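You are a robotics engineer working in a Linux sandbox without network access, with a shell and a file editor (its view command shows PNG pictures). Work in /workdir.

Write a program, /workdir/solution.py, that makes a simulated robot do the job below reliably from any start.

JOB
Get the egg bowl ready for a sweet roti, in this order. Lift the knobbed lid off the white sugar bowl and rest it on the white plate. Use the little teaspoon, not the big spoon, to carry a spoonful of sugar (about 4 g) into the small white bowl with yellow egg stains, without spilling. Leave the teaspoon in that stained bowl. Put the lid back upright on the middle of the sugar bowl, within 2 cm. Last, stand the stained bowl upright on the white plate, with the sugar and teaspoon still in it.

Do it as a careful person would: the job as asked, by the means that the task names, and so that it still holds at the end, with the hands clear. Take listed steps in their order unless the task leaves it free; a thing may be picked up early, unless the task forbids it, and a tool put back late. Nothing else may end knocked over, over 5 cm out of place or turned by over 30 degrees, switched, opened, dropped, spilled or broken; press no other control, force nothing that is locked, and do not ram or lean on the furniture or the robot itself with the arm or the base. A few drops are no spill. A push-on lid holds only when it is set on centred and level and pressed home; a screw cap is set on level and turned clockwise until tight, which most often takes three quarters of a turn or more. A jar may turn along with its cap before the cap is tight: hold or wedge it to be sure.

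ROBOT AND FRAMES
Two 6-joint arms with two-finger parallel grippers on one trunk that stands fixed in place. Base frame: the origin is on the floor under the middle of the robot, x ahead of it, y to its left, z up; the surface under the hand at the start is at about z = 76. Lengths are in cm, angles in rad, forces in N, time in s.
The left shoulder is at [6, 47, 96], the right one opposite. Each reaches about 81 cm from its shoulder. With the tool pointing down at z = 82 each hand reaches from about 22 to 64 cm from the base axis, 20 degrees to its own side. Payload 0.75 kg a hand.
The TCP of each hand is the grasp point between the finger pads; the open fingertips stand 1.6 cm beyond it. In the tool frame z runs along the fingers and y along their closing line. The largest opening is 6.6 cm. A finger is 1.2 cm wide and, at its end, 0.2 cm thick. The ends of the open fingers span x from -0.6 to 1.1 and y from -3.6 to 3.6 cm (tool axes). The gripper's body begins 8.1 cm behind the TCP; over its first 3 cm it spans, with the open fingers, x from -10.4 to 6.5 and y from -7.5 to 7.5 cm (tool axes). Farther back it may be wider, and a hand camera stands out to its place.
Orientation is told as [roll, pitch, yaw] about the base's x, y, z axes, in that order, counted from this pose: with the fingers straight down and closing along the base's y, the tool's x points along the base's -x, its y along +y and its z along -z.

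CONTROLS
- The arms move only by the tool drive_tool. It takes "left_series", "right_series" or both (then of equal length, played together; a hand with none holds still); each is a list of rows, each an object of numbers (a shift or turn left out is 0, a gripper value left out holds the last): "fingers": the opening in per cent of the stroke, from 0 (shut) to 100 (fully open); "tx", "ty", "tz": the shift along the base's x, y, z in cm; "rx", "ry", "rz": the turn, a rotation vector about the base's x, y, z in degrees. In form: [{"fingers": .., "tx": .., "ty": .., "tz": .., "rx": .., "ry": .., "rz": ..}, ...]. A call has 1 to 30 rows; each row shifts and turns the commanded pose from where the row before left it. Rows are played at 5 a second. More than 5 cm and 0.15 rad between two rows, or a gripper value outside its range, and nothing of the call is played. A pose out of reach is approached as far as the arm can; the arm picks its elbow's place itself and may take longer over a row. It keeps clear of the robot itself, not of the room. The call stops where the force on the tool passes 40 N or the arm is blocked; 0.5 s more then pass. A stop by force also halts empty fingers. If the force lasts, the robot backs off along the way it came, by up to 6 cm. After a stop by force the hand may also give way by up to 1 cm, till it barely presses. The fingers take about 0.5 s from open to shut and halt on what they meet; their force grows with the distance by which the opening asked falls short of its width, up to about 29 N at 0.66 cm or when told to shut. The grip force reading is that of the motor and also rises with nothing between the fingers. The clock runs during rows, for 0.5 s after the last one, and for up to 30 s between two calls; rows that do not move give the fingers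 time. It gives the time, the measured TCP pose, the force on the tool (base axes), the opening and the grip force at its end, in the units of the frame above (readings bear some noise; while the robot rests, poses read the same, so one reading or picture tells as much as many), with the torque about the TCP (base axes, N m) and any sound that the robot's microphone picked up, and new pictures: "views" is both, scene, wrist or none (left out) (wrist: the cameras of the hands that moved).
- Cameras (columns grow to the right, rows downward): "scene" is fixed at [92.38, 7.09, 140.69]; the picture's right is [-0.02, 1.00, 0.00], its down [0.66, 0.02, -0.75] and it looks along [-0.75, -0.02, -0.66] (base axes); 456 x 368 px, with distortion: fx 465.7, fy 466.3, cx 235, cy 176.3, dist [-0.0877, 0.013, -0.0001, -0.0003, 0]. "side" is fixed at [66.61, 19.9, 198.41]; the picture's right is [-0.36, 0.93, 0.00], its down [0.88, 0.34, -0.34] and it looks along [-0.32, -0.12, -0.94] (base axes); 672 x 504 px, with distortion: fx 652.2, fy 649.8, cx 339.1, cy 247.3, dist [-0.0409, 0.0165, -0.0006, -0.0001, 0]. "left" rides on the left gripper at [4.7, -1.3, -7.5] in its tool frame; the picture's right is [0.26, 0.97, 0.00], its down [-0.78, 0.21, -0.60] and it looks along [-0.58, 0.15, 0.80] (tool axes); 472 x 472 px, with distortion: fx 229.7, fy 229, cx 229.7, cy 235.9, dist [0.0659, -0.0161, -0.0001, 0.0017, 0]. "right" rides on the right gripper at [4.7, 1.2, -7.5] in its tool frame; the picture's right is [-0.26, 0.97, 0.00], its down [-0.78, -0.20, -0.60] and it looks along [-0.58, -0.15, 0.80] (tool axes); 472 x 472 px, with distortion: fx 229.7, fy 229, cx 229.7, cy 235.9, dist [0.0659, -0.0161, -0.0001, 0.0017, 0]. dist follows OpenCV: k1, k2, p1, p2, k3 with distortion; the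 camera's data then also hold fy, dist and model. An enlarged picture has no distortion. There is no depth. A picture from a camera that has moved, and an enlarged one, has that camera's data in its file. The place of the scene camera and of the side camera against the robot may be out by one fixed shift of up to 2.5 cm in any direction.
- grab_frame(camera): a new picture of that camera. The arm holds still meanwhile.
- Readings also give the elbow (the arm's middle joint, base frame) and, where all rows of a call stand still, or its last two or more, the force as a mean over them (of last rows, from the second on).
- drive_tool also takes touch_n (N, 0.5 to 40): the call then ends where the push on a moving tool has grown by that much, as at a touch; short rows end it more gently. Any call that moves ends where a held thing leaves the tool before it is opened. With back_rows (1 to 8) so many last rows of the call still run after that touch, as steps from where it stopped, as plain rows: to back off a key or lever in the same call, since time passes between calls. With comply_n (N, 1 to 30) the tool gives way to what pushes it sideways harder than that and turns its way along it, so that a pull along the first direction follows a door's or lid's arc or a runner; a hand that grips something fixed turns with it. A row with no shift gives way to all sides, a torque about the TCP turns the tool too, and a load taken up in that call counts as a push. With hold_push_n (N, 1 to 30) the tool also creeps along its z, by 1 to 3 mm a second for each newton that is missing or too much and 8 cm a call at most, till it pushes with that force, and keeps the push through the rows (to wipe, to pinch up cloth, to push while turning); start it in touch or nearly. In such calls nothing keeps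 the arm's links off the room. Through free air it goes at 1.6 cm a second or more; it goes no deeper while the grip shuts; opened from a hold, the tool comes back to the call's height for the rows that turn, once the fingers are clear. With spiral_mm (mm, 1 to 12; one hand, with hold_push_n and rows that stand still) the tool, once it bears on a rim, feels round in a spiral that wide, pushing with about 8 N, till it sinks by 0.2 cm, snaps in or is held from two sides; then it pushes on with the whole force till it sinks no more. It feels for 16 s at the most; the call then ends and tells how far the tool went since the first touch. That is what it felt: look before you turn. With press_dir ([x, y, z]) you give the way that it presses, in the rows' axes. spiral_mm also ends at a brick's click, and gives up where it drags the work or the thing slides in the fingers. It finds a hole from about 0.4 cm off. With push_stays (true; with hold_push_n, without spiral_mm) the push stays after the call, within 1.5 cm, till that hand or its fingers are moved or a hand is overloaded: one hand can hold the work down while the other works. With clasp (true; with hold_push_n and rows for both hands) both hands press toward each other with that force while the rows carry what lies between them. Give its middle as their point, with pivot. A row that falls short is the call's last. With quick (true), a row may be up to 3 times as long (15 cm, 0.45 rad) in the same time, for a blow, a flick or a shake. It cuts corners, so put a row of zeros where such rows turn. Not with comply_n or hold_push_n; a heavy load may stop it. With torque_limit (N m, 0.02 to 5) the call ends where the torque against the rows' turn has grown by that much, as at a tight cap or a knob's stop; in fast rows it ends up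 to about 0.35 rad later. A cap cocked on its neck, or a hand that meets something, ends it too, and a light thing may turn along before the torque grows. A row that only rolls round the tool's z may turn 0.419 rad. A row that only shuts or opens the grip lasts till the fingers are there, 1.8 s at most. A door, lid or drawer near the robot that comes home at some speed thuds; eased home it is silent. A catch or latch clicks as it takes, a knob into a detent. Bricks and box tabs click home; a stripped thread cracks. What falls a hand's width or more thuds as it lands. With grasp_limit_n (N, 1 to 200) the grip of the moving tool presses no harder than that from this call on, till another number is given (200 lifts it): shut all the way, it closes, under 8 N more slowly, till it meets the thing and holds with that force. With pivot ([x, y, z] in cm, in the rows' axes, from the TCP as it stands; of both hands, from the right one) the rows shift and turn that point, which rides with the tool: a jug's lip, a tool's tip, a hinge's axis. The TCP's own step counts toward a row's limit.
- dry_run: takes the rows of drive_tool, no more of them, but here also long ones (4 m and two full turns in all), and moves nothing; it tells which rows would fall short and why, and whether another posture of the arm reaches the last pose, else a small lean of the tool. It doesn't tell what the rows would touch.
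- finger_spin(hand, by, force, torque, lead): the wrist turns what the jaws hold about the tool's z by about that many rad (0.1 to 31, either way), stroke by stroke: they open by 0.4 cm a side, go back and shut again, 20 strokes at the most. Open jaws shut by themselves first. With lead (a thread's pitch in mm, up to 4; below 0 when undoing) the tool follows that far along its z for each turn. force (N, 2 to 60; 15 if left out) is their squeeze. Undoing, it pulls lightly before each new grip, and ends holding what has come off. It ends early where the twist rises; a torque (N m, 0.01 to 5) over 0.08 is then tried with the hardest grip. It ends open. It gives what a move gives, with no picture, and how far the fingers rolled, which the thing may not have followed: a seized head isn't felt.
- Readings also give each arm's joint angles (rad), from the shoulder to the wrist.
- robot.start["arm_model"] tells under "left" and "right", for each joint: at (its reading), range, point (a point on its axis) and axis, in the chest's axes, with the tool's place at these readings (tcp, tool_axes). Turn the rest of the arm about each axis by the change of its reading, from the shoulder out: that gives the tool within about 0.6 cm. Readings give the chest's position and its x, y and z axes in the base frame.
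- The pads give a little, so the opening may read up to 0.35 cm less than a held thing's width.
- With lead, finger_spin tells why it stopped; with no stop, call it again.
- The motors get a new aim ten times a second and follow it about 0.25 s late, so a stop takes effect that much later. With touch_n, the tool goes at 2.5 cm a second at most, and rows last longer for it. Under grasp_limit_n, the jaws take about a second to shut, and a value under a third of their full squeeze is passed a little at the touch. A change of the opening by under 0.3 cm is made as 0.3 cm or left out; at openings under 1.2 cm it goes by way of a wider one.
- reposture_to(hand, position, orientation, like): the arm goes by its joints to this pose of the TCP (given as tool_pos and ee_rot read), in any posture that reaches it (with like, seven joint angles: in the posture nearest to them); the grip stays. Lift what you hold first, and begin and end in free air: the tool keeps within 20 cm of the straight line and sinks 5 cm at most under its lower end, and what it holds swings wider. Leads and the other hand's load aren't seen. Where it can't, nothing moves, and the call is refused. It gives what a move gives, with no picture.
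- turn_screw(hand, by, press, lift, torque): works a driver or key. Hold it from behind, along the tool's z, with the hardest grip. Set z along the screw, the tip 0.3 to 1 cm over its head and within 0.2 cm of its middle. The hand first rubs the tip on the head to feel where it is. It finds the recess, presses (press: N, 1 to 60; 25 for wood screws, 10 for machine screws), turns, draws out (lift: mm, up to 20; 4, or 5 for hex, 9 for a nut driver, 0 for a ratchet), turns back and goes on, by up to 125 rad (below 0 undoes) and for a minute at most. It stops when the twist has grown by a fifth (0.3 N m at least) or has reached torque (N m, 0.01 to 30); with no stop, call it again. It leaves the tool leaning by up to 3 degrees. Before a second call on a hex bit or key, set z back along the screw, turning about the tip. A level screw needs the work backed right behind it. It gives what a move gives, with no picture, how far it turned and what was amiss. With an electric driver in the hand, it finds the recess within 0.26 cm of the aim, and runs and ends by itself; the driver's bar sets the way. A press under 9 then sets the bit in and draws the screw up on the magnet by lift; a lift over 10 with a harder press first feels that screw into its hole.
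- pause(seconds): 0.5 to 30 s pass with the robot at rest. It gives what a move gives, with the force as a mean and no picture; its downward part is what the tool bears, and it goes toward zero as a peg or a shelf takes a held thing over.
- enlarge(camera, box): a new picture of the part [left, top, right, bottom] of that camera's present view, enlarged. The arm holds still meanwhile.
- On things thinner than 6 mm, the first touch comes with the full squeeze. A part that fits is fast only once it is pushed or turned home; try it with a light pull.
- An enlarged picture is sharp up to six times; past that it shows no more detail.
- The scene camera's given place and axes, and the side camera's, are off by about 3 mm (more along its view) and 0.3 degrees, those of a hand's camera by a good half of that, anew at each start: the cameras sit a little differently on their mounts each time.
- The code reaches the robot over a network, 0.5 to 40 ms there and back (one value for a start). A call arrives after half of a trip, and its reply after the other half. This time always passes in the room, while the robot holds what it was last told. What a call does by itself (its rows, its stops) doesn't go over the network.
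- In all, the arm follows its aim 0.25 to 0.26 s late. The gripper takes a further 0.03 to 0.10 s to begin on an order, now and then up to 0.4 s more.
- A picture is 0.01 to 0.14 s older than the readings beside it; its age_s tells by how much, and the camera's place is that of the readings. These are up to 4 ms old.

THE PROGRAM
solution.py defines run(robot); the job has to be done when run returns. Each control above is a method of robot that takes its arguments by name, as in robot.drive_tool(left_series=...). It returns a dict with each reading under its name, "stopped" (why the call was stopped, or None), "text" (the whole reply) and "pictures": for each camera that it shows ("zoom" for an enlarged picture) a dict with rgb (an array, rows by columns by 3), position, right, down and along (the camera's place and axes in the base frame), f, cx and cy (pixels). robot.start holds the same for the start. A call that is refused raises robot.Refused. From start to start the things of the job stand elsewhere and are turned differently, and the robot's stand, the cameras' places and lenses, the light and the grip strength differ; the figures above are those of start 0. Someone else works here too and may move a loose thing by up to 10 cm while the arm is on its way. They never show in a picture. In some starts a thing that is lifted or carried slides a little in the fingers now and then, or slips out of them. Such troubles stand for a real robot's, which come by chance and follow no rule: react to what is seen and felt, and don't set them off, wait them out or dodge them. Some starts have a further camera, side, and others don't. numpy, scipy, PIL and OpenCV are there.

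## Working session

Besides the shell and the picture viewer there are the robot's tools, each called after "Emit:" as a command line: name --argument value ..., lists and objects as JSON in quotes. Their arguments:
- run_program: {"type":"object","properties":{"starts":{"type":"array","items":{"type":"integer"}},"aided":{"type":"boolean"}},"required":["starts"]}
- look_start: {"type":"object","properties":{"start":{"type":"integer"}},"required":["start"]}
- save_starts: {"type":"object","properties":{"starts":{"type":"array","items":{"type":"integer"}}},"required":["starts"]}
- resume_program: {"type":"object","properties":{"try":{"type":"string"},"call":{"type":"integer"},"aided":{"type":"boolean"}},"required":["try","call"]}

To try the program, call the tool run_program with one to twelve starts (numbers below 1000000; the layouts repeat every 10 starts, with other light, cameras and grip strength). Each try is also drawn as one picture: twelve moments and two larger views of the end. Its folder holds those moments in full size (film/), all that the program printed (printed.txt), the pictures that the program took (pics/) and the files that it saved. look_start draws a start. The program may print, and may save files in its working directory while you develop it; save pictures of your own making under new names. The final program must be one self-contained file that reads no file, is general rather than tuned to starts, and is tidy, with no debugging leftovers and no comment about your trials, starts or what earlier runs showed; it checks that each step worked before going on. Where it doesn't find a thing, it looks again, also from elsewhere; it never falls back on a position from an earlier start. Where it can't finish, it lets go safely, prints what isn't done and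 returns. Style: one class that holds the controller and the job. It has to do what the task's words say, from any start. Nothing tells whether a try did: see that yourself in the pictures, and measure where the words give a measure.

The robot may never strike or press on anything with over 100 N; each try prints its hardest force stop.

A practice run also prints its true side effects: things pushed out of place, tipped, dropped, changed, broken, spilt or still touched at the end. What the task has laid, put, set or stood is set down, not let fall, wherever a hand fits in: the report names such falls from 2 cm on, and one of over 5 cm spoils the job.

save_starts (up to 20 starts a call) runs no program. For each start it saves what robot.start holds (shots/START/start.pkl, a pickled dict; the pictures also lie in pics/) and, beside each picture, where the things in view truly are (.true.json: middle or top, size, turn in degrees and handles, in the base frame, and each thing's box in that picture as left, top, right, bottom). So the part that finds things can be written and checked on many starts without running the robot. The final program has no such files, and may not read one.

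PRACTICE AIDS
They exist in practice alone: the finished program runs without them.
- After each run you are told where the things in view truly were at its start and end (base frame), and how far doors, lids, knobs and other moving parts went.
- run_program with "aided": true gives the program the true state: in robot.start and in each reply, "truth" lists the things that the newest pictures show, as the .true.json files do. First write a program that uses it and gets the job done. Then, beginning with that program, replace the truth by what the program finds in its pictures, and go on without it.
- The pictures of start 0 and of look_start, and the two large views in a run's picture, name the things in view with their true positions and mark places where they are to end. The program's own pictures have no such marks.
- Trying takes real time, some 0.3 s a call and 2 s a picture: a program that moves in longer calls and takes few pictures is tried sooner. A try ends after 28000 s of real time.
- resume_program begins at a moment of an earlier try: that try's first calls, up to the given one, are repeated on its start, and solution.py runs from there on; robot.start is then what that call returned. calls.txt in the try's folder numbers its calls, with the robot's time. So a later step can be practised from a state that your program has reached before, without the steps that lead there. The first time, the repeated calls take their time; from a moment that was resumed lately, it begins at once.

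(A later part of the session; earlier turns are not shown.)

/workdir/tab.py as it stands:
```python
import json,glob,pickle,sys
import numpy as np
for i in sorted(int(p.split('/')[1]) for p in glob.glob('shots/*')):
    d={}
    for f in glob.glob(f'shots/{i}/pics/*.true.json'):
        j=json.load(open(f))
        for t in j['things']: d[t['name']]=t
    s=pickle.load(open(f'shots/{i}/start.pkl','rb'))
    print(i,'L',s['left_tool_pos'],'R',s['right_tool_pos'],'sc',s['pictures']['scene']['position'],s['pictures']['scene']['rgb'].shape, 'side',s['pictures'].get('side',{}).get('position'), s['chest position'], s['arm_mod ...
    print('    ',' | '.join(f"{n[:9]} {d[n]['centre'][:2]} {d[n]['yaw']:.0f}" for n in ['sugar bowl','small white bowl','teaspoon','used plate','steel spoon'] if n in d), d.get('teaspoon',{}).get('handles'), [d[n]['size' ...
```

View /workdir/pics/m_scene.png

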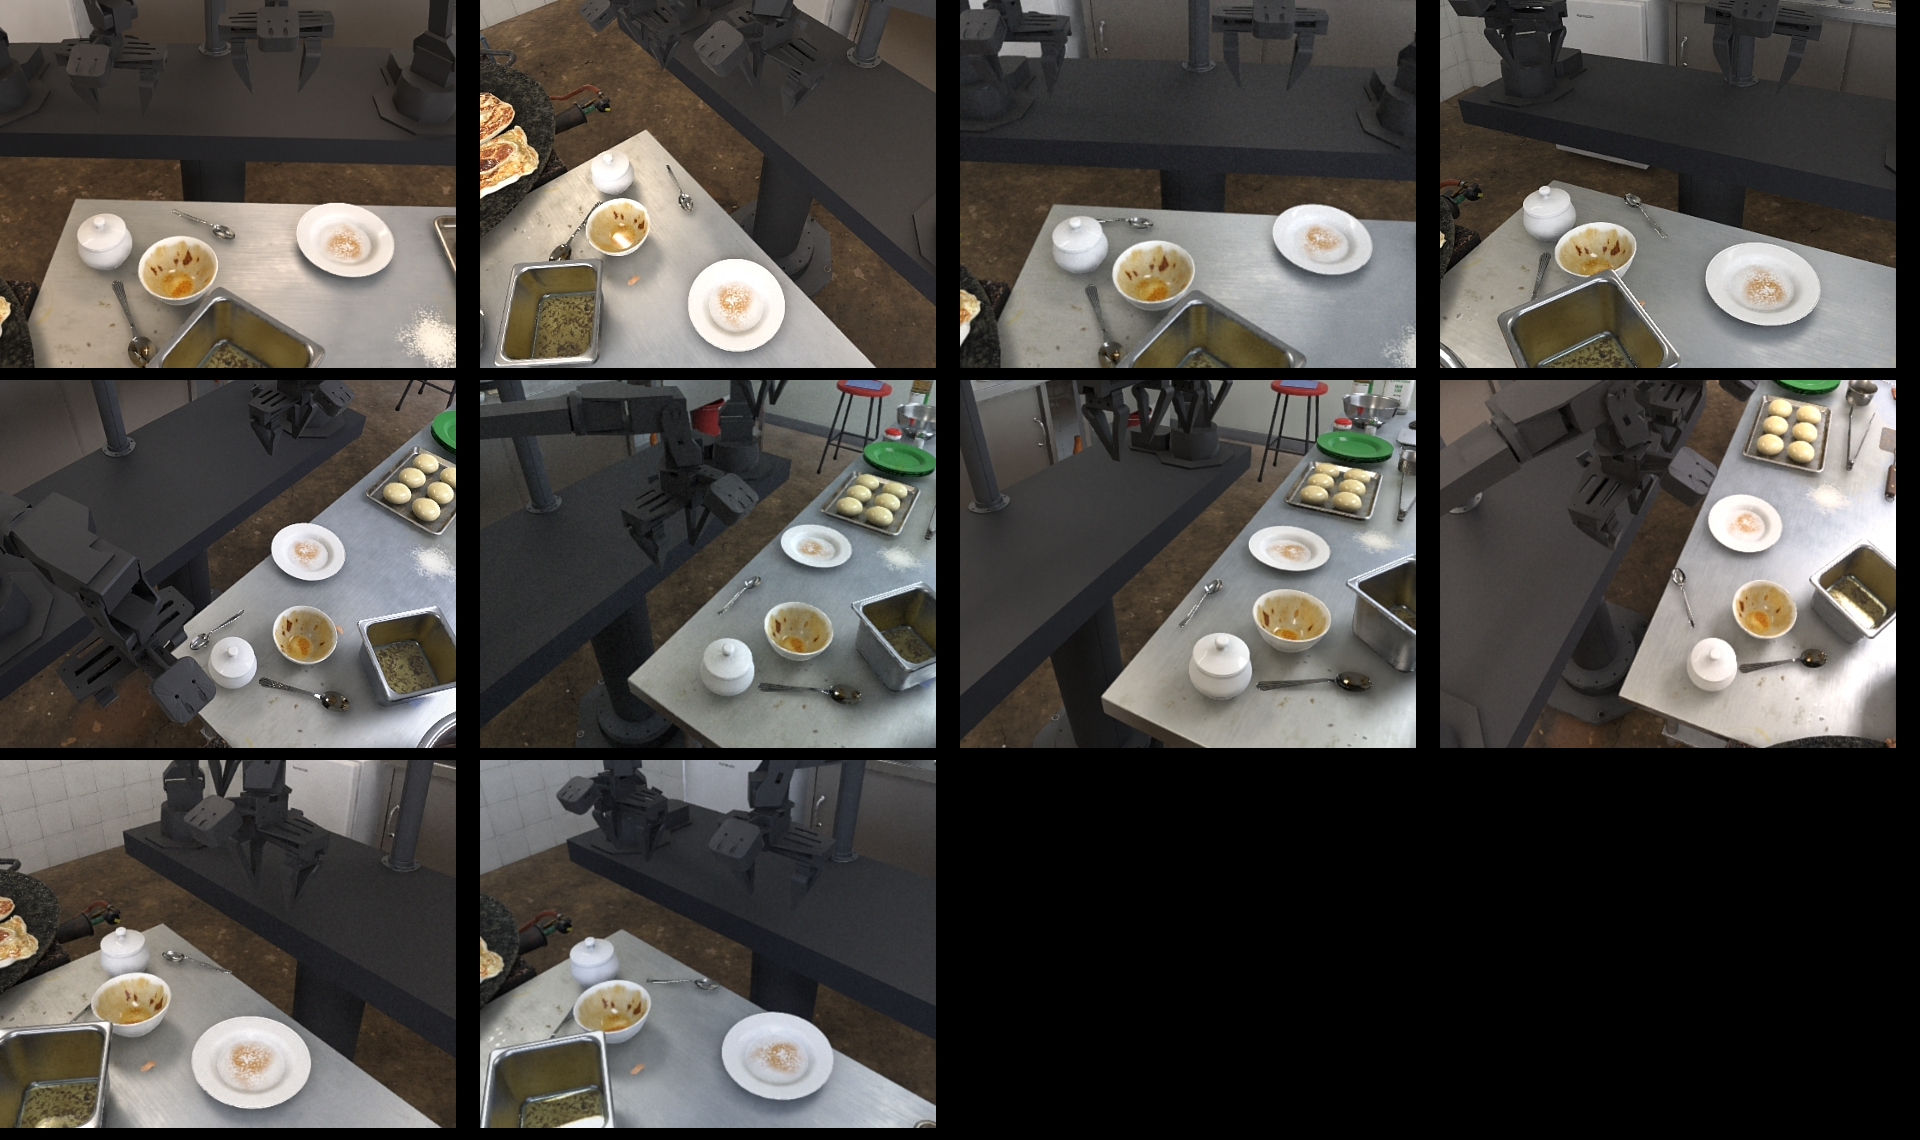

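View /workdir/pics/m_side.png

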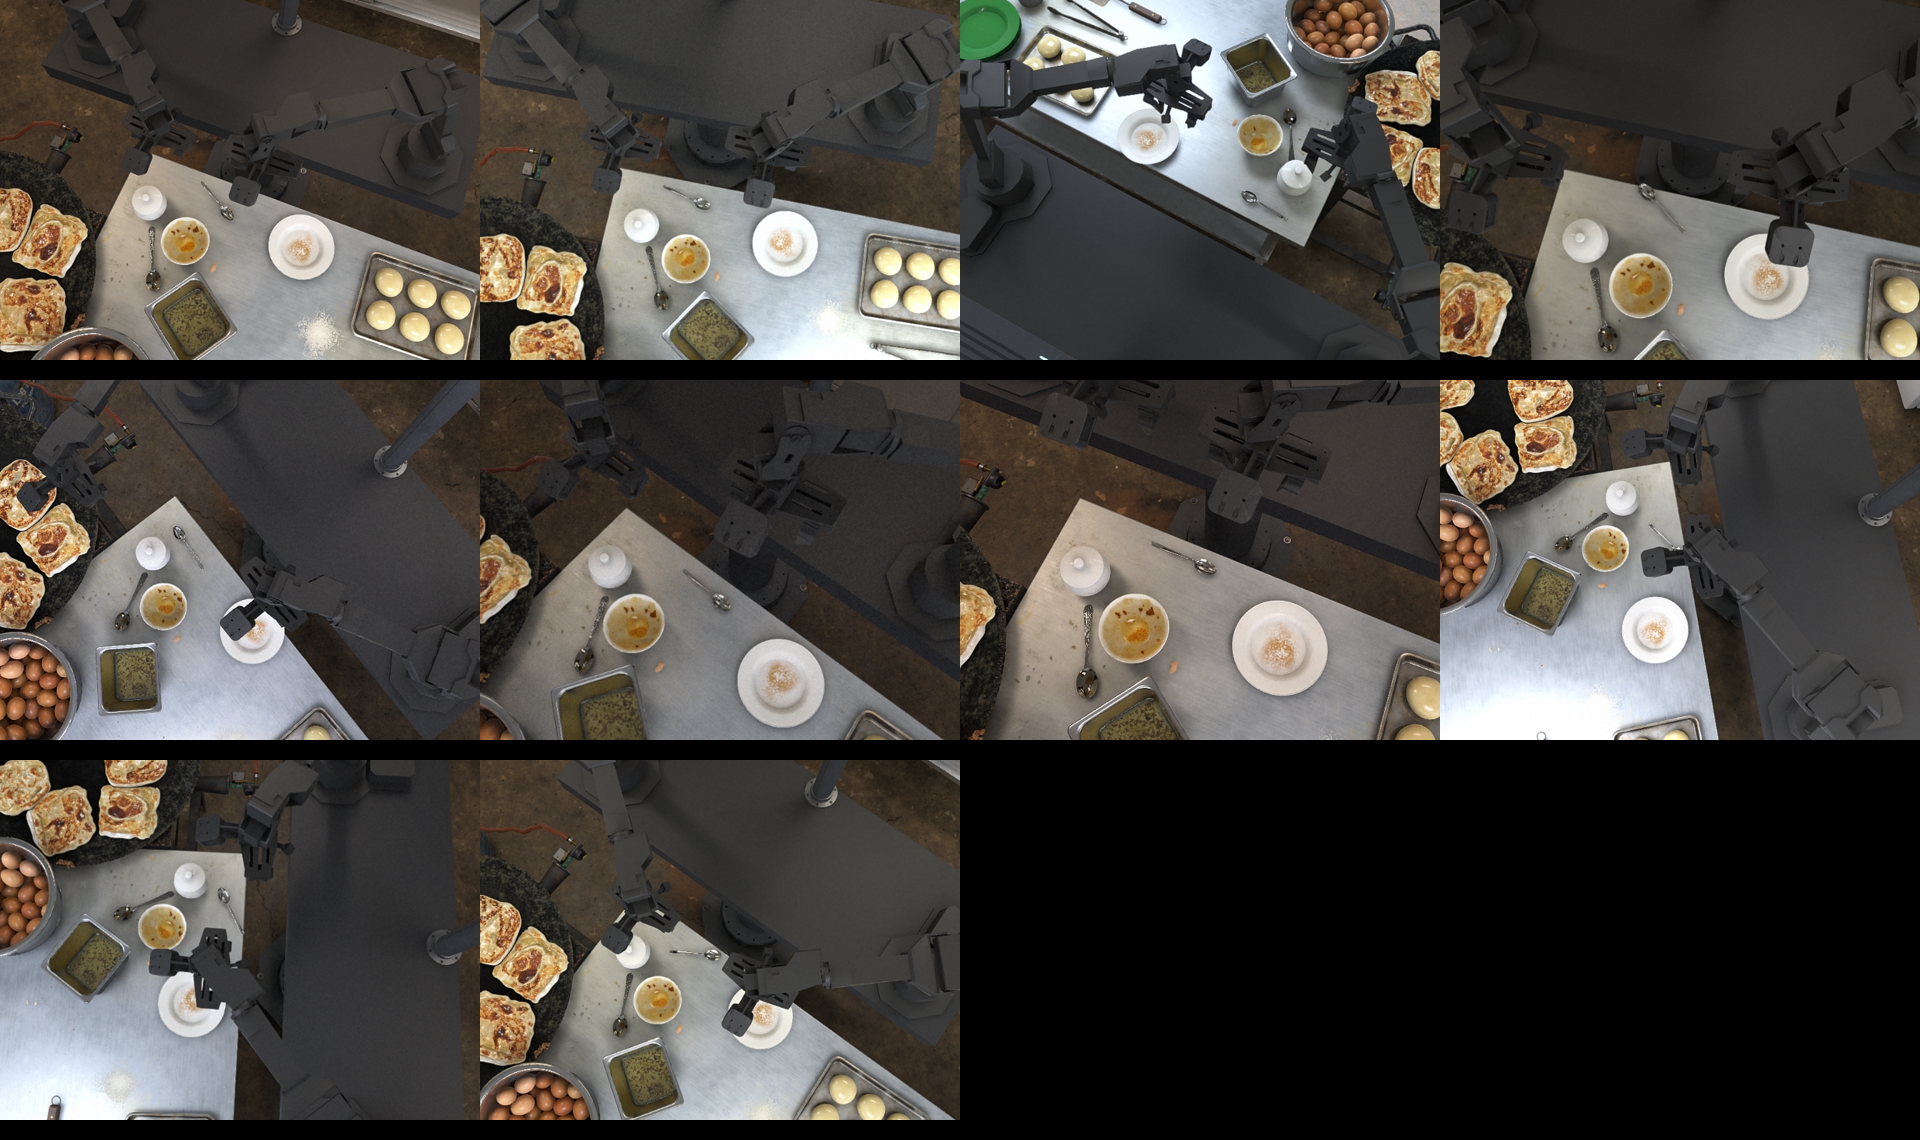

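```bash
cd /workdir
cat > solution.py <<'E'
import numpy as np, pickle, cv2
def proj(p,X):
    d=np.array(X)-p['position']; z=d@p['along']
    return p['cx']+p['f']*(d@p['right'])/z, p['cy']+p['f']*(d@p['down'])/z, z
def run(robot):
    s=robot.start
    print(s.keys()); print(s['truth'])
    T={t['name']:t for t in (s['truth'] if isinstance(s['truth'],list) else s['truth']['things'])}
    for cam in ('scene','side'):
        p=s['pictures'][cam]
        for n,r in (('sugar bowl',8),('small white bowl',9),('teaspoon',9),('used plate',11)):
            u,v,z=proj(p,T[n]['centre']); h=r*p['f']/z
            o=robot.enlarge(camera=cam,box=[int(max(0,u-h)),int(max(0,v-h)),int(u+h),int(v+h)])
            print(o['text'],{k:(v if k!='rgb' else v.shape) for k,v in o['pictures']['zoom'].items()})
    def show(o): print(o['t'],o['stopped'],o['right_tool_pos'],o['right_ee_rot'],o['right_wrist_force'],o['right_gripper_width'])
    o=robot.drive_tool(right_series=[{'tx':1}]*5,views='wrist'); print(o['text']); print(o.keys())
    for k in range(3):
        show(robot.drive_tool(right_series=[{}]*2))
    for k in range(6):
        show(robot.drive_tool(right_series=[{'tz':.2}]))
    for k in range(6):
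        show(robot.drive_tool(right_series=[{'tz':-.2}]))
    for k in range(6):
        show(robot.drive_tool(right_series=[{'ty':.2}]))
    for k in range(6):
        show(robot.drive_tool(right_series=[{'ty':-.2}]))
    o=robot.drive_tool(right_series=[{'fingers':0}]*3,views='wrist'); show(o)
    o=robot.dry_run(right_series=[{'tx':10},{'ty':20}]); print(o)
E
```

```text
(no output)
```

Emit:
run_program --starts '[6]' --aided true

```text
start 6: the program ran to its end; ended at 24 s after 38 calls; force stops 0; side effects: none; picture: runs/002_start6/film.png
truly, at the start (base frame, cm): sugar bowl lid middle [43.0, -15.0, 83.6], turned 90.0 degrees; used plate middle [41.3, 22.6, 77.0], turned 150.0 degrees; teaspoon middle [32.3, -0.3, 76.7], turned 86.0 degrees; sugar bowl middle [43.0, -15.0, 79.2], turned 90.0 degrees; small white bowl middle [49.0, -1.9, 79.1], turned 90.0 degrees; eggshell chip middle [52.0, 6.6, 76.2], turned 90.0 degrees; steel spoon middle [55.4, -8.8, 76.7], turned 27.0 degrees
truly, at the end (base frame, cm): sugar bowl lid middle [43.0, -15.0, 83.6], turned 90.0 degrees; used plate middle [41.3, 22.6, 77.0], turned 150.0 degrees; teaspoon middle [32.3, -0.3, 76.7], turned 86.0 degrees; sugar bowl middle [43.0, -15.0, 79.2], turned 90.0 degrees; small white bowl middle [49.0, -1.9, 79.1], turned 90.0 degrees; eggshell chip middle [52.0, 6.6, 76.2], turned 90.0 degrees; steel spoon middle [55.4, -8.8, 76.7], turned 27.0 degrees
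-0.01, 0.005, 0.002] [6.5, 8.1, 8.4] 6.6
13.7 None [32.27, -9.68, 108.48] [-0.012, 0.007, 0.002] [6.2, 9.7, 8.5] 6.6
14.4 None [32.27, -9.68, 108.44] [-0.012, 0.007, 0.002] [0.6, 0.3, 2.4] 6.6
15.1 None [32.2, -9.53, 108.65] [-0.007, 0.003, 0.004] [-10.7, -16.1, -11.1] 6.6
15.8 None [32.21, -9.21, 108.81] [-0.004, 0.002, 0.004] [-10.8, -17.5, -11.0] 6.6
16.6 None [32.24, -9.06, 108.74] [-0.004, 0.002, 0.004] [-11.0, -17.6, -10.9] 6.6
17.3 None [32.3, -8.92, 108.71] [-0.005, 0.002, 0.004] [-10.8, -17.2, -10.8] 6.6
18.1 None [32.26, -8.67, 108.65] [-0.005, 0.002, 0.004] [-11.5, -18.4, -12.0] 6.6
18.8 None [32.25, -8.66, 108.64] [-0.005, 0.003, 0.004] [-1.5, 0.0, 0.8] 6.6
19.5 None [32.33, -8.74, 108.51] [-0.009, 0.005, 0.002] [5.7, 8.7, 6.7] 6.6
20.2 None [32.28, -8.86, 107.95] [-0.021, 0.012, 0.002] [10.8, 15.6, 8.8] 6.6
21.0 None [32.33, -9.03, 107.55] [-0.028, 0.018, 0.002] [12.5, 20.0, 9.2] 6.6
21.7 None [32.37, -9.12, 107.38] [-0.03, 0.019, 0.002] [13.1, 21.4, 10.5] 6.6
22.4 None [32.36, -9.36, 107.35] [-0.03, 0.021, 0.002] [13.3, 20.6, 9.8] 6.6
24.2 None [32.36, -9.49, 107.49] [-0.026, 0.019, 0.0] [-0.2, 0.9, -4.3] 0.0
{'stopped': None, 'text': 'right hand would fall short: row 1, 2 (row 1: the arm is stretched; short by 1.7 cm and 0.0 rad; no clear posture reaches the last pose from here)', 'right hand would fall short': 'row 1, 2 (row 1: the arm is stretched; short by 1.7 cm and 0.0 rad; no clear posture reaches the last pose from here)', 'truth': [{'name': 'sugar bowl lid', 'centre': [43.0, -15.0, 83.6], 'size': [7.8, 7.8, 3.6], 'yaw': 90.0, 'tilt': 0, 'foot_top_z': [81.8, 85.4], 'handles': [[43.0, -15.0, 85.0]]}, {'name': 'used plate', 'centre': [41.3, 22.6, 77.0], 'size': [17.0, 16.7, 2.0], 'yaw': 150.0, 'tilt': 0, 'foot_top_z': [76.0, 78.0]}, {'name': 'teaspoon',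 'centre': [32.3, -0.3, 76.7], 'size': [14.0, 2.9, 1.4], 'yaw': 86.0, 'tilt': 0, 'foot_top_z': [76.0, 77.4], 'handles': [[32.2, -2.2, 76.7]]}, {'name': 'sugar bowl', 'centre': [43.0, -15.0, 79.2], 'size': [8.9, 8.9, 6.5], 'yaw': 90.0, 'tilt': 0, 'foot_top_z': [76.0, 82.5]}, {'name': 'small white bowl', 'centre': [49.0, -1.9, 79.1], 'size': [12.1, 11.8, 6.1], 'yaw': 90.0, 'tilt': 0, 'foot_top_z': [76.0, 82.1]}, {'name': 'eggshell chip', 'centre': [52.0, 6.6, 76.2], 'size': [1.2, 2.4, 0.4], 'yaw': 90.0, 'tilt': 0, 'foot_top_z': [76.0, 76.5]}, {'name': 'steel spoon', 'centre': [55.4, -8.8, 76.7], 'size': [17.0, 3.8, 1.4], 'yaw': 27.0, 'tilt': 0, 'foot_top_z': [76.0, 77.4]}], 'pictures': {}}
```

```bash
cd /workdir; ls runs/002_start6 runs/002_start6/pics; cut -c1-700 runs/002_start6/printed.txt | head -120; cat runs/002_start6/calls.txt | head -20
```

```text
runs/002_start6:
calls.txt
film
film.png
pics
printed.txt
solution.py

runs/002_start6/pics:
000_left.json
000_left.png
000_right.json
000_right.png
000_scene.json
000_scene.png
000_side.json
000_side.png
001_zoom.json
001_zoom.png
002_zoom.json
002_zoom.png
003_zoom.json
003_zoom.png
004_zoom.json
004_zoom.png
005_zoom.json
005_zoom.png
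006_zoom.json
006_zoom.png
007_zoom.json
007_zoom.png
008_zoom.json
008_zoom.png
009_right.json
009_right.png
041_right.json
041_right.png
dict_keys(['stopped', 'text', 't', 'left_tool_pos', 'left_ee_rot', 'left_wrist_force', 'left_wrist_torque', 'left_gripper_width', 'left_gripper_force', 'left_joint angles', 'left_elbow', 'right_tool_pos', 'right_ee_rot', 'right_wrist_force', 'right_wrist_torque', 'right_gripper_width', 'right_gripper_force', 'right_joint angles', 'right_elbow', 'chest position', 'chest axes', 'truth', 'pictures', 'arm_model'])
[{'name': 'sugar bowl lid', 'centre': [43.0, -15.0, 83.6], 'size': [7.8, 7.8, 3.6], 'yaw': 90.0, 'tilt': 0, 'foot_top_z': [81.8, 85.4], 'handles': [[43.0, -15.0, 85.0]]}, {'name': 'used plate', 'centre': [41.3, 22.6, 77.0], 'size': [17.0, 16.7, 2.0], 'yaw': 150.0, 'tilt': 0, 'foot_top_z': [76.0, 78.0]}, {'name': 'teaspoon', 'centre': [32.3, -0.3, 76.7], 'size': [14.0, 2.9, 1.4], 'yaw': 86.0, 'tilt': 0, 'foot_top_z': [76.0, 77.4], 'handles': [[32.2, -2.2, 76.7]]}, {'name': 'sugar bowl', 'centre': [43.0, -15.0, 79.2], 'size': [8.9, 8.9, 6.5], 'yaw': 90.0, 'tilt': 0, 'foot_top_z': [76.0, 82.5]}, {'name': 'small white bowl', 'centre': [49.0, -1.9, 79.1], 'size': [12.1, 11.8, 6.1], 'yaw': 90.0, '
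3.24 times; it has an f, cx and cy of its own {'position': array([ 59.31, -52.93, 129.03]), 'right': array([0.8825, 0.4704, 0.    ]), 'down': array([ 0.2675, -0.5019, -0.8225]), 'along': array([-0.3869,  0.7258, -0.5688]), 'f': 1401.4, 'cx': 150.2, 'cy': -213.2, 'age_s': 0.053, 'rgb': (373, 456, 3)}
3.26 times; it has an f, cx and cy of its own {'position': array([ 59.31, -52.93, 129.03]), 'right': array([0.8825, 0.4704, 0.    ]), 'down': array([ 0.2675, -0.5019, -0.8225]), 'along': array([-0.3869,  0.7258, -0.5688]), 'f': 1407.8, 'cx': -76.4, 'cy': -74.1, 'age_s': 0.05, 'rgb': (373, 456, 3)}
3.74 times; it has an f, cx and cy of its own {'position': array([ 59.31, -52.93, 129.03]), 'right': array([0.8825, 0.4704, 0.    ]), 'down': array([ 0.2675, -0.5019, -0.8225]), 'along': array([-0.3869,  0.7258, -0.5688]), 'f': 1618.4, 'cx': 211.0, 'cy': -6.3, 'age_s': 0.047, 'rgb': (373, 456, 3)}
3.54 times; it has an f, cx and cy of its own {'position': array([ 59.31, -52.93, 129.03]), 'right': array([0.8825, 0.4704, 0.    ]), 'down': array([ 0.2675, -0.5019, -0.8225]), 'along': array([-0.3869,  0.7258, -0.5688]), 'f': 1532.6, 'cx': -101.3, 'cy': 187.2, 'age_s': 0.043, 'rgb': (373, 456, 3)}
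4.25 times; it has an f, cx and cy of its own {'position': array([ 58.15,  14.17, 163.34]), 'right': array([-0.397 ,  0.9178,  0.    ]), 'down': array([ 0.867 ,  0.375 , -0.3282]), 'along': array([-0.3013, -0.1303, -0.9446]), 'f': 2771.3, 'cx': 995.4, 'cy': 142.3, 'age_s': 0.037, 'rgb': (506, 672, 3)}
3.60 times; it has an f, cx and cy of its own {'position': array([ 58.15,  14.17, 163.34]), 'right': array([-0.397 ,  0.9178,  0.    ]), 'down': array([ 0.867 ,  0.375 , -0.3282]), 'along': array([-0.3013, -0.1303, -0.9446]), 'f': 2347.0, 'cx': 649.0, 'cy': -129.1, 'age_s': 0.044, 'rgb': (506, 672, 3)}
3.93 times; it has an f, cx and cy of its own {'position': array([ 58.15,  14.17, 163.34]), 'right': array([-0.397 ,  0.9178,  0.    ]), 'down': array([ 0.867 ,  0.375 , -0.3282]), 'along': array([-0.3013, -0.1303, -0.9446]), 'f': 2564.6, 'cx': 422.9, 'cy': 238.0, 'age_s': 0.041, 'rgb': (506, 672, 3)}
2.99 times; it has an f, cx and cy of its own {'position': array([ 58.15,  14.17, 163.34]), 'right': array([-0.397 ,  0.9178,  0.    ]), 'down': array([ 0.867 ,  0.375 , -0.3282]), 'along': array([-0.3013, -0.1303, -0.9446]), 'f': 1947.1, 'cx': 6.9, 'cy': -134.0, 'age_s': 0.047, 'rgb': (506, 672, 3)}
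t: 1.9
left_tool_pos: [27.51, 9.16, 106.08]
left_ee_rot: [0.014, 0.009, 0.0]
left_wrist_force: [1.7, -3.0, 2.0]
left_wrist_torque: [0.29, 0.12, 0.02]
left_gripper_width: 6.6
left_gripper_force: 0.0
left_joint angles: [1.054, 0.279, 0.0, 1.197, 0.0, 1.682, 1.052]
left_elbow: [12.91, 34.79, 123.2]
right_tool_pos: [32.09, -9.72, 108.78]
right_ee_rot: [-0.003, 0.002, 0.001]
right_wrist_force: [-12.4, -15.1, -10.3]
right_wrist_torque: [0.41, -0.19, -0.01]
right_gripper_width: 6.6
right_gripper_force: 0.1
right_joint angles: [0.96, 0.37, 0.0, 0.969, 0.0, 1.808, 0.958]
right_elbow: [15.4, -33.62, 121.8]
right joints allow a turn about the tool's z of: [2.094, -4.014]
chest position: [-0.01, -0.0, 96.0]
chest axes: [[1.0, 0.0, 0.0], [0.0, 1.0, 0.0], [0.0, 0.0, 1.0]]
dict_keys(['stopped', 'text', 't', 'left_tool_pos', 'left_ee_rot', 'left_wrist_force', 'left_wrist_torque', 'left_gripper_width', 'left_gripper_force', 'left_joint angles', 'left_elbow', 'right_tool_pos', 'right_ee_rot', 'right_wrist_force', 'right_wrist_torque', 'right_gripper_width', 'right_gripper_force', 'right_joint angles', 'right_elbow', "right joints allow a turn about the tool's z of", 'chest position', 'chest axes', 'truth', 'pictures'])
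2.8 None [32.12, -9.71, 108.78] [-0.003, 0.002, 0.001] [-12.1, -15.5, -10.0] 6.6
3.7 None [32.13, -9.7, 108.79] [-0.003, 0.002, 0.001] [-10.7, -14.1, -8.9] 6.6
4.7 None [32.14, -9.7, 108.8] [-0.003, 0.002, 0.001] [-9.4, -14.0, -8.3] 6.6
5.4 None [32.16, -9.71, 108.9] [-0.003, 0.002, 0.001] [-12.4, -15.9, -11.1] 6.6
6.1 None [32.22, -9.78, 109.0] [-0.003, 0.002, 0.001] [-12.3, -16.3, -11.0] 6.6
7.1 None [32.21, -9.8, 109.29] [-0.003, 0.002, 0.001] [-11.5, -16.7, -11.7] 6.6
7.8 None [32.17, -9.8, 109.36] [-0.005, 0.002, 0.001] [-11.5, -16.7, -11.2] 6.6
8.5 None [32.17, -9.82, 109.69] [-0.003, 0.002, 0.001] [-12.4, -17.2, -11.4] 6.6
9.3 None [32.17, -9.8, 109.92] [-0.003, 0.002, 0.001] [-13.0, -16.6, -12.4] 6.6
10.0 None [32.18, -9.8, 109.93] [-0.003, 0.002, 0.001] [-5.8, -7.7, -4.4] 6.6
10.7 None [32.21, -9.78, 109.67] [-0.005, 0.002, 0.001] [3.2, 5.5, 7.9] 6.6
11.5 None [32.24, -9.77, 109.4] [-0.007, 0.004, 0.002] [3.9, 6.7, 7.6] 6.6
12.2 None [32.22, -9.73, 109.24] [-0.007, 0.004, 0.002] [4.7, 4.7, 8.2] 6.6
12.9 None [32.26, -9.69, 108.82] [-0.01, 0.005, 0.002] [6.5, 8.1, 8.4] 6.6
13.7 None [32.27, -9.68, 108.48] [-0.012, 0.007, 0.002] [6.2, 9.7, 8.5] 6.6
14.4 None [32.27, -9.68, 108.44] [-0.012, 0.007, 0.002] [0.6, 0.3, 2.4] 6.6
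15.1 None [32.2, -9.53, 108.65] [-0.007, 0.003, 0.004] [-10.7, -16.1, -11.1] 6.6
15.8 None [32.21, -9.21, 108.81] [-0.004, 0.002, 0.004] [-10.8, -17.5, -11.0] 6.6
16.6 None [32.24, -9.06, 108.74] [-0.004, 0.002, 0.004] [-11.0, -17.6, -10.9] 6.6
17.3 None [32.3, -8.92, 108.71] [-0.005, 0.002, 0.004] [-10.8, -17.2, -10.8] 6.6
18.1 None [32.26, -8.67, 108.65] [-0.005, 0.002, 0.004] [-11.5, -18.4, -12.0] 6.6
18.8 None [32.25, -8.66, 108.64] [-0.005, 0.003, 0.004] [-1.5, 0.0, 0.8] 6.6
19.5 None [32.33, -8.74, 108.51] [-0.009, 0.005, 0.002] [5.7, 8.7, 6.7] 6.6
20.2 None [32.28, -8.86, 107.95] [-0.021, 0.012, 0.002] [10.8, 15.6, 8.8] 6.6
21.0 None [32.33, -9.03, 107.55] [-0.028, 0.018, 0.002] [12.5, 20.0, 9.2] 6.6
21.7 None [32.37, -9.12, 107.38] [-0.03, 0.019, 0.002] [13.1, 21.4, 10.5] 6.6
22.4 None [32.36, -9.36, 107.35] [-0.03, 0.021, 0.002] [13.3, 20.6, 9.8] 6.6
24.2 None [32.36, -9.49, 107.49] [-0.026, 0.019, 0.0] [-0.2, 0.9, -4.3] 0.0
{'stopped': None, 'text': 'right hand would fall short: row 1, 2 (row 1: the arm is stretched; short by 1.7 cm and 0.0 rad; no clear posture reaches the last pose from here)', 'right hand would fall short': 'row 1, 2 (row 1: the arm is stretched; short by 1.7 cm and 0.0 rad; no clear posture reaches the last pose from here)', 'truth': [{'name': 'sugar bowl lid', 'centre': [43.0, -15.0, 83.6], 'size': [7.8, 7.8, 3.6], 'yaw': 90.0, 'tilt': 0, 'foot_top_z': [81.8, 85.4], 'handles': [[43.0, -15.0, 85.0]]}, {'name': 'used plate', 'centre': [41.3, 22.6, 77.0], 'size': [17.0, 16.7, 2.0], 'yaw': 150.0, 'tilt': 0, 'foot_top_z': [76.0, 78.0]}, {'name': 'teaspoon', 'centre': [32.3, -0.3, 76.7], 'size':
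1 0.1 s enlarge
2 0.1 s enlarge
3 0.1 s enlarge
4 0.2 s enlarge
5 0.2 s enlarge
6 0.2 s enlarge
7 0.3 s enlarge
8 0.3 s enlarge
9 1.9 s drive_tool
10 2.8 s drive_tool
11 3.7 s drive_tool
12 4.7 s drive_tool
13 5.4 s drive_tool
14 6.1 s drive_tool
15 7.1 s drive_tool
16 7.8 s drive_tool
17 8.5 s drive_tool
18 9.3 s drive_tool
19 10.0 s drive_tool
20 10.7 s drive_tool
```

```bash
cd /workdir; cat > mont.py <<'E'
import sys
from PIL import Image, ImageDraw
def mont(files,out,cols=4,W=480,H=None,label=True):
    ims=[Image.open(f).convert('RGB') for f in files]
    H=H or int(W*max(i.height/i.width for i in ims))
    rows=(len(ims)+cols-1)//cols
    m=Image.new('RGB',(W*cols,H*rows))
    for k,im in enumerate(ims):
        s=min(W/im.width,H/im.height); im=im.resize((int(im.width*s),int(im.height*s)),Image.LANCZOS)
        if label: ImageDraw.Draw(im).text((3,3),files[k].split('/')[-1],fill=(255,255,0))
        m.paste(im,((k%cols)*W,(k//cols)*H))
    m.save(out)
if __name__=='__main__':
    mont(sys.argv[4:],sys.argv[1],int(sys.argv[2]),int(sys.argv[3]))
E
python3 mont.py pics/a.png 4 480 runs/002_start6/pics/00[1-8]_zoom.png runs/002_start6/pics/009_right.png runs/002_start6/pics/041_right.png
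```

```text
(no output)
```

View /workdir/pics/a.png

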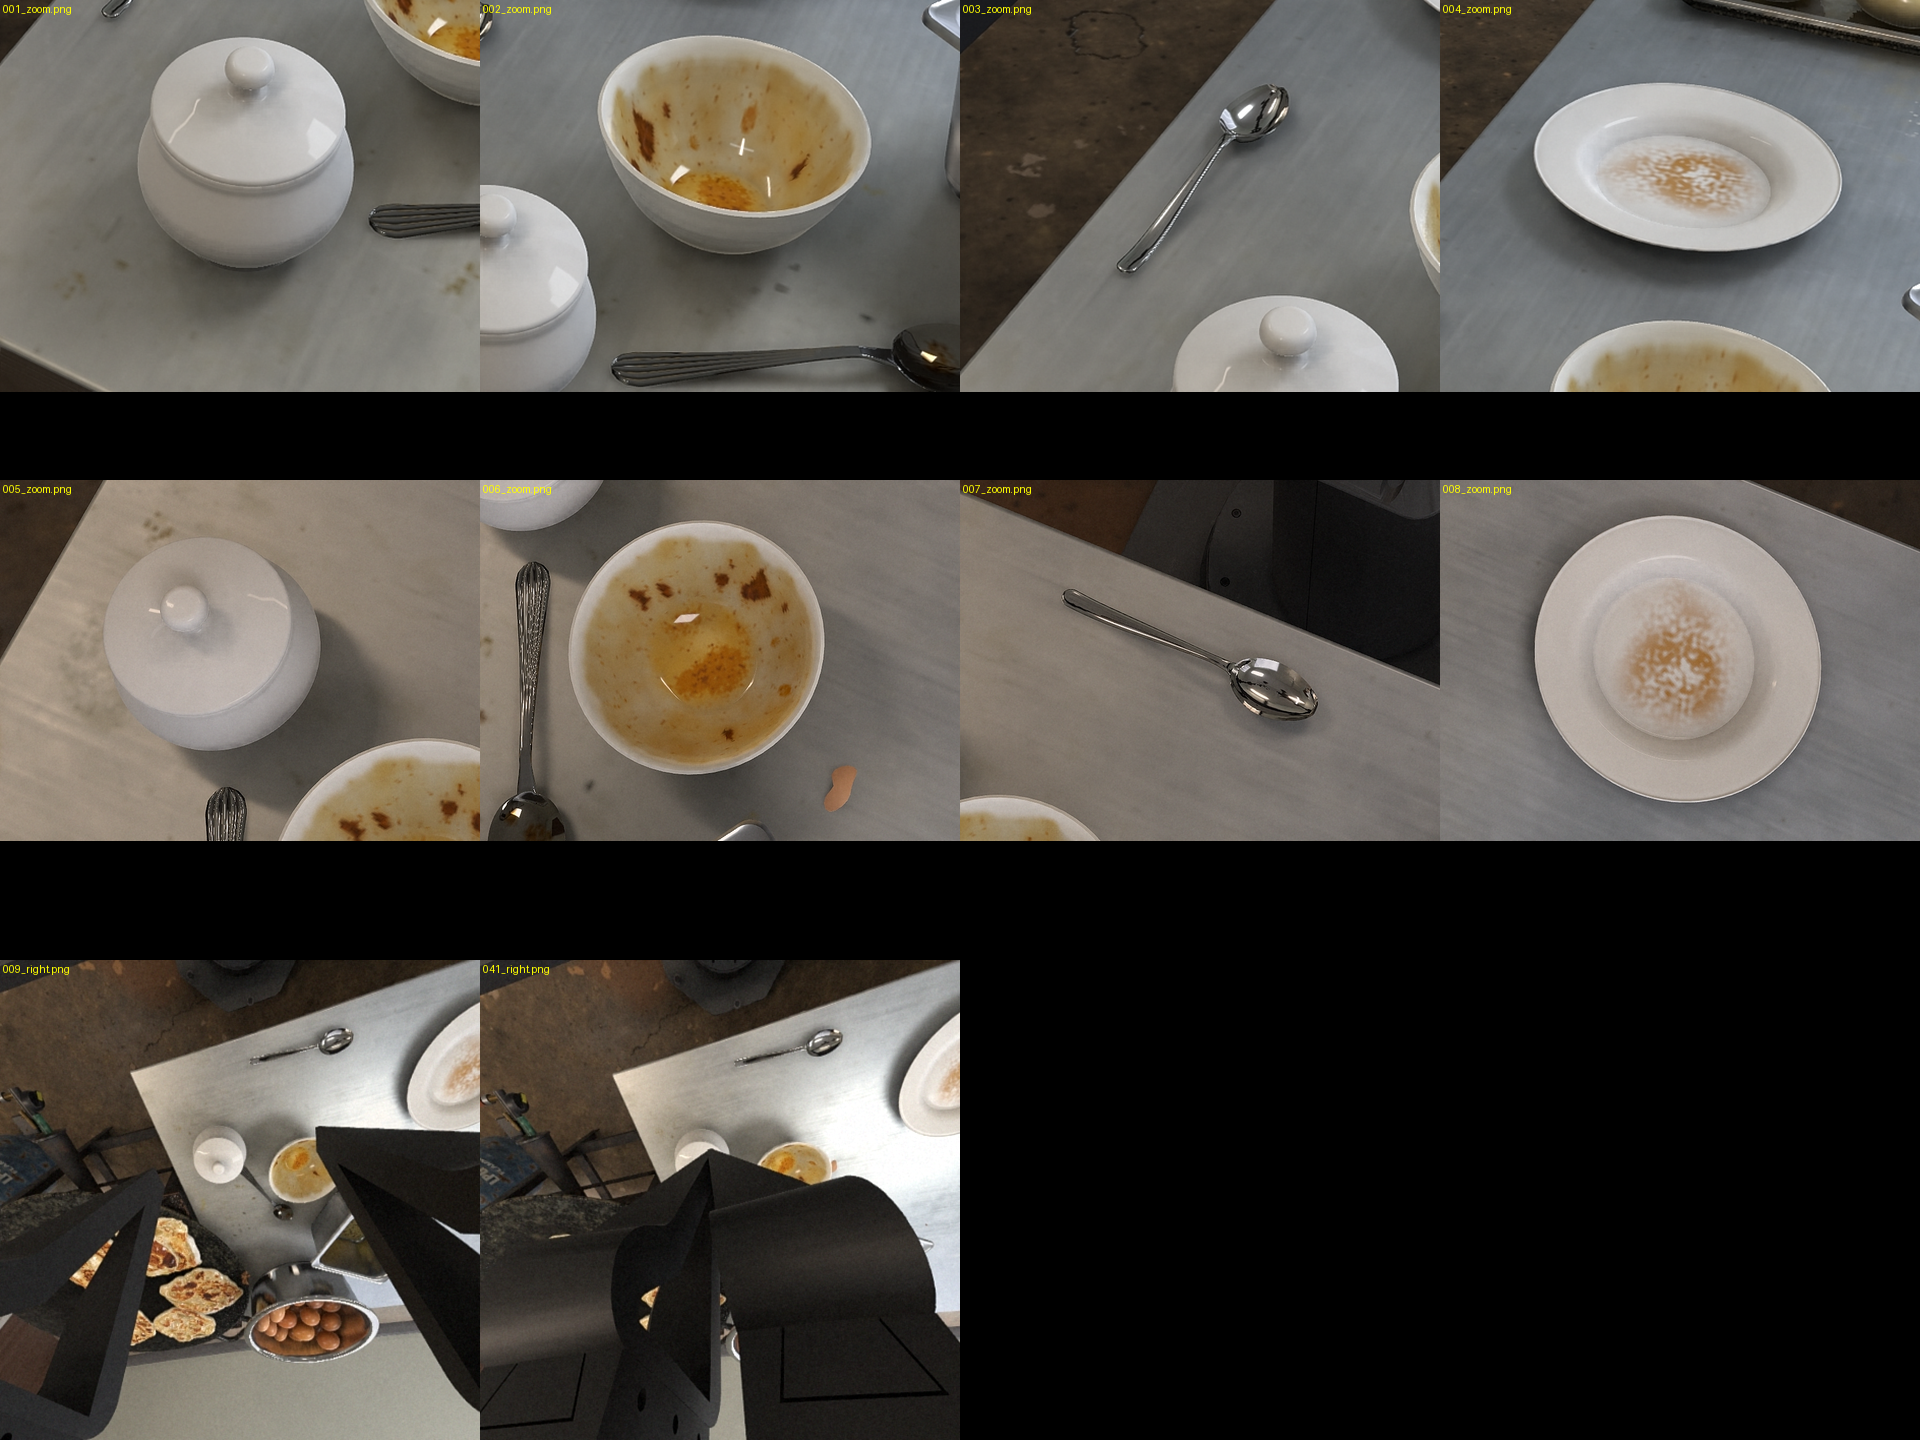

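```bash
cd /workdir; cat > lib.py <<'E'
import numpy as np, pickle, cv2, json
from scipy.spatial.transform import Rotation as Rot
R0=np.diag([-1.,1,-1])
def rot(v): return cv2.Rodrigues(np.asarray(v,float).reshape(3))[0]
def logr(R): return Rot.from_matrix(R).as_rotvec()
def unit(v): v=np.asarray(v,float); return v/np.linalg.norm(v)
J6=[0,1,3,4,5,6]
class Kin:
    def __init__(s,start,side):
        m=start['arm_model'][side]; c=np.array(start['chest position'],float); c=np.array([0,0,96.])
        s.at=np.array(m['at'])[J6]; s.lim=np.array(m['range'])[J6]
        s.pt=np.array(m['point'])[J6]+c; s.ax=np.array([unit(m['axis'][j]) for j in J6])
        s.p0=np.array(m['tcp'])+c; s.R0=Rot.from_matrix(np.array(m['tool_axes']).T).as_matrix()
    def fk(s,q,jac=False):
        R=np.eye(3); t=np.zeros(3); A=[];P=[]
        for a,p,d in zip(s.ax,s.pt,np.asarray(q)-s.at):
            A.append(R@a); P.append(R@p+t)
            E=rot(a*d); t=t+R@(p-E@p); R=R@E
        p=R@s.p0+t; R=R@s.R0
        if not jac: return p,R
        A=np.array(A);P=np.array(P)
        return p,R,np.vstack([np.cross(A,p-P).T,A.T]),P
    def ik(s,p,R,q):
        q=np.array(q,float)
        for i in range(60):
            pp,RR,J,_=s.fk(q,True)
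            e=np.r_[p-pp,20*logr(R@RR.T)]; J[3:]*=20
            if np.linalg.norm(e)<1e-3: break
            dq=np.linalg.solve(J.T@J+0.3*np.eye(6),J.T@e)
            q=np.clip(q+dq*min(1,.3/np.abs(dq).max()),s.lim[:,0],s.lim[:,1])
        return q,np.linalg.norm(e)
def readpose(o,side):
    return np.array(o[side+'_tool_pos'],float),Rot.from_euler('xyz',o[side+'_ee_rot']).as_matrix()@R0
def readq(o,side): return np.array(o[side+'_joint angles'])[J6]
def toolR(heading,tilt,spin=0):
    return rot([0,0,heading])@rot([0,-tilt,0])@rot([0,0,spin])@R0
def strip(o):
    return {k:v for k,v in o.items() if k not in('text',)}
E
cat > solution.py <<'E'
import sys; sys.path.insert(0,'/workdir')
from lib import *
def run(robot):
    s=robot.start; rng=np.random.default_rng(int(s['left_tool_pos'][0]*100))
    log=[]
    K={h:Kin(s,h) for h in('left','right')}
    Q={h:K[h].at.copy() for h in K}
    def goq(h,q,n=None,views=None):
        k=K[h]; p0,Ra=k.fk(Q[h]); p1,R1=k.fk(q)
        n=n or int(max(1,np.ceil(max(np.linalg.norm(p1-p0)/2,np.abs(q-Q[h]).max()/.07,np.linalg.norm(logr(R1@Ra.T))/.08))))
        rows=[]
        for i in range(1,n+1):
            p,R=k.fk(Q[h]+(q-Q[h])*i/n); d=p-p0; r=np.degrees(logr(R@Ra.T)); p0,Ra=p,R
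            rows.append(dict(tx=d[0],ty=d[1],tz=d[2],rx=r[0],ry=r[1],rz=r[2]))
        rows=[{a:float(b) for a,b in r.items()} for r in rows]
        while rows:
            o=robot.drive_tool(**{h+'_series':rows[:30]},**({'views':views} if views and len(rows)<=30 else {})); rows=rows[30:]
        Q[h]=q.copy(); log.append((h,q.copy(),n,strip(o)))
        if o['stopped']: print('STOP',o['stopped'])
        return o
    def go(h,p,R,**kw):
        q,e=K[h].ik(np.array(p,float),R,Q[h])
        if e>.01 or q[2]<.4: print('unreach',h,p,e,q); return
        return goq(h,q,**kw)
    d=np.radians
    go('left',[25,40,102],toolR(0,0))
    for p,t,sp in [([38,-22,96],0,0),([42,-15,92],20,0),([42,-12,92],35,0),([36,-10,92],0,90),([36,-8,90],15,170),([38,-12,92],-15,170),([40,-6,92],25,170),([38,-10,94],10,90),([38,-10,94],10,0),([34,-6,88],5,0)]:
        hd=np.arctan2(p[1]+47,p[0]-6)
        go('right',p,toolR(hd,d(t),d(-sp)),views='wrist')
    go('right',[40,-15,97],toolR(.75,d(20)),views='wrist')
    qb=Q['right'].copy()
    for i in range(50):
        goq('right',qb+rng.uniform(-1,1,6)*(.06 if i<25 else .025),n=3)
    go('right',[22,-40,102],toolR(0,0))
    for p,t,sp in [([36,22,92],0,0),([40,18,88],30,0),([43,5,92],35,0),([43,-2,92],45,0),([40,-8,93],50,0),([40,10,92],20,0)]:
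        hd=np.arctan2(p[1]-47,p[0]-6)
        go('left',p,toolR(hd,d(t),d(sp)),views='wrist')
    qb=Q['left'].copy()
    for i in range(30):
        goq('left',qb+rng.uniform(-1,1,6)*(.05 if i<15 else .02),n=3)
    pickle.dump((strip(s),log),open('log.pkl','wb'))
E
```

```text
(no output)
```

Emit:
run_program --starts '[6,0,13]' --aided true

```text
start 6: the program ran to its end; ended at 150 s after 99 calls; force stops 0; side effects: none; picture: runs/003_start6/film.png
truly, at the start (base frame, cm): sugar bowl lid middle [43.0, -15.0, 83.6], turned 90.0 degrees; used plate middle [41.3, 22.6, 77.0], turned 150.0 degrees; teaspoon middle [32.3, -0.3, 76.7], turned 86.0 degrees; sugar bowl middle [43.0, -15.0, 79.2], turned 90.0 degrees; small white bowl middle [49.0, -1.9, 79.1], turned 90.0 degrees; eggshell chip middle [52.0, 6.6, 76.2], turned 90.0 degrees; steel spoon middle [55.4, -8.8, 76.7], turned 27.0 degrees
truly, at the end (base frame, cm): sugar bowl lid middle [43.0, -15.0, 83.6], turned 90.0 degrees; used plate middle [41.3, 22.6, 77.0], turned 150.0 degrees; teaspoon middle [32.3, -0.3, 76.7], turned 86.0 degrees; sugar bowl middle [43.0, -15.0, 79.2], turned 90.0 degrees; small white bowl middle [49.0, -1.9, 79.1], turned 90.0 degrees; eggshell chip middle [52.0, 6.6, 76.2], turned 90.0 degrees; square steel pan middle [66.0, 7.4, 81.0], turned 56.0 degrees; steel spoon middle [55.4, -8.8, 76.7], turned 27.0 degrees; blue paper slip middle [71.4, 6.5, 76.0], its own corners [[72.1, 3.5, 76.0], [73.2, 9.1, 76.0], [70.7, 9.5, 76.0], [69.6, 3.9, 76.0]], 100% lying open; gas knob middle [29.3, -49.3, 66.0], turned to 0.0 degrees (shut 0.0, open 150.0); dough ball middle [39.5, 49.1, 78.1]; dough ball middle [47.9, 49.5, 78.1]
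truly, parts that move: gas knob turns from 0 (shut) to 150 (open) degrees: 0 at the start, 0 to 0 on the way, 0 at the end

start 0: the program ran to its end; ended at 148 s after 99 calls; force stops 0; side effects: none; picture: runs/003_start0/film.png
truly, at the start (base frame, cm): sugar bowl lid middle [43.0, -15.0, 83.6], turned 90.0 degrees; used plate middle [38.9, 25.7, 77.0], turned 125.0 degrees; teaspoon middle [35.0, 0.5, 76.7], turned 59.0 degrees; sugar bowl middle [43.0, -15.0, 79.2], turned 90.0 degrees; small white bowl middle [49.0, -1.9, 79.1], turned 90.0 degrees; steel spoon middle [55.4, -8.8, 76.7], turned 27.0 degrees; eggshell chip middle [52.0, 6.6, 76.2], turned 90.0 degrees; square steel pan middle [66.0, 7.4, 81.0], turned 56.0 degrees; big-blistered roti middle [62.3, -33.2, 80.4]
truly, at the end (base frame, cm): sugar bowl lid middle [43.0, -15.0, 83.6], turned 90.0 degrees; used plate middle [38.9, 25.7, 77.0], turned 125.0 degrees; teaspoon middle [35.0, 0.5, 76.7], turned 59.0 degrees; sugar bowl middle [43.0, -15.0, 79.2], turned 90.0 degrees; small white bowl middle [49.0, -1.9, 79.1], turned 90.0 degrees; eggshell chip middle [52.0, 6.6, 76.2], turned 90.0 degrees; square steel pan middle [66.0, 7.4, 81.0], turned 56.0 degrees; steel spoon middle [55.4, -8.8, 76.7], turned 27.0 degrees; gas knob middle [29.3, -49.3, 66.0], turned to 0.0 degrees (shut 0.0, open 150.0); dough ball middle [39.5, 49.1, 78.1]; dough ball middle [47.9, 49.5, 78.1]; egg middle [79.2, -5.1, 78.9], turned 20.0 degrees
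truly, parts that move: gas knob turns from 0 (shut) to 150 (open) degrees: 0 at the start, 0 to 0 on the way, 0 at the end

start 13: the program ran to its end; ended at 149 s after 99 calls; force stops 0; side effects: none; picture: runs/003_start13/film.png
truly, at the start (base frame, cm): sugar bowl lid middle [43.0, -15.0, 83.6], turned 90.0 degrees; used plate middle [41.7, 22.0, 77.0], turned 166.0 degrees; teaspoon middle [32.7, -1.9, 76.7], turned -124.0 degrees; sugar bowl middle [43.0, -15.0, 79.2], turned 90.0 degrees; small white bowl middle [49.0, -1.9, 79.1], turned 90.0 degrees; eggshell chip middle [52.0, 6.6, 76.2], turned 90.0 degrees; steel spoon middle [55.4, -8.8, 76.7], turned 27.0 degrees; big-blistered roti middle [62.3, -33.2, 80.4]
truly, at the end (base frame, cm): sugar bowl lid middle [43.0, -15.0, 83.6], turned 90.0 degrees; used plate middle [41.7, 22.0, 77.0], turned 166.0 degrees; teaspoon middle [32.7, -1.9, 76.7], turned -124.0 degrees; sugar bowl middle [43.0, -15.0, 79.2], turned 90.0 degrees; small white bowl middle [49.0, -1.9, 79.1], turned 90.0 degrees; eggshell chip middle [52.0, 6.6, 76.2], turned 90.0 degrees; square steel pan middle [66.0, 7.4, 81.0], turned 56.0 degrees; steel spoon middle [55.4, -8.8, 76.7], turned 27.0 degrees; gas knob middle [29.3, -49.3, 66.0], turned to 0.0 degrees (shut 0.0, open 150.0); dough ball middle [39.5, 49.1, 78.1]; dough ball middle [47.9, 49.5, 78.1]; egg middle [79.2, -5.1, 78.9], turned 20.0 degrees
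truly, parts that move: gas knob turns from 0 (shut) to 150 (open) degrees: 0 at the start, 0 to 0 on the way, 0 at the end
```

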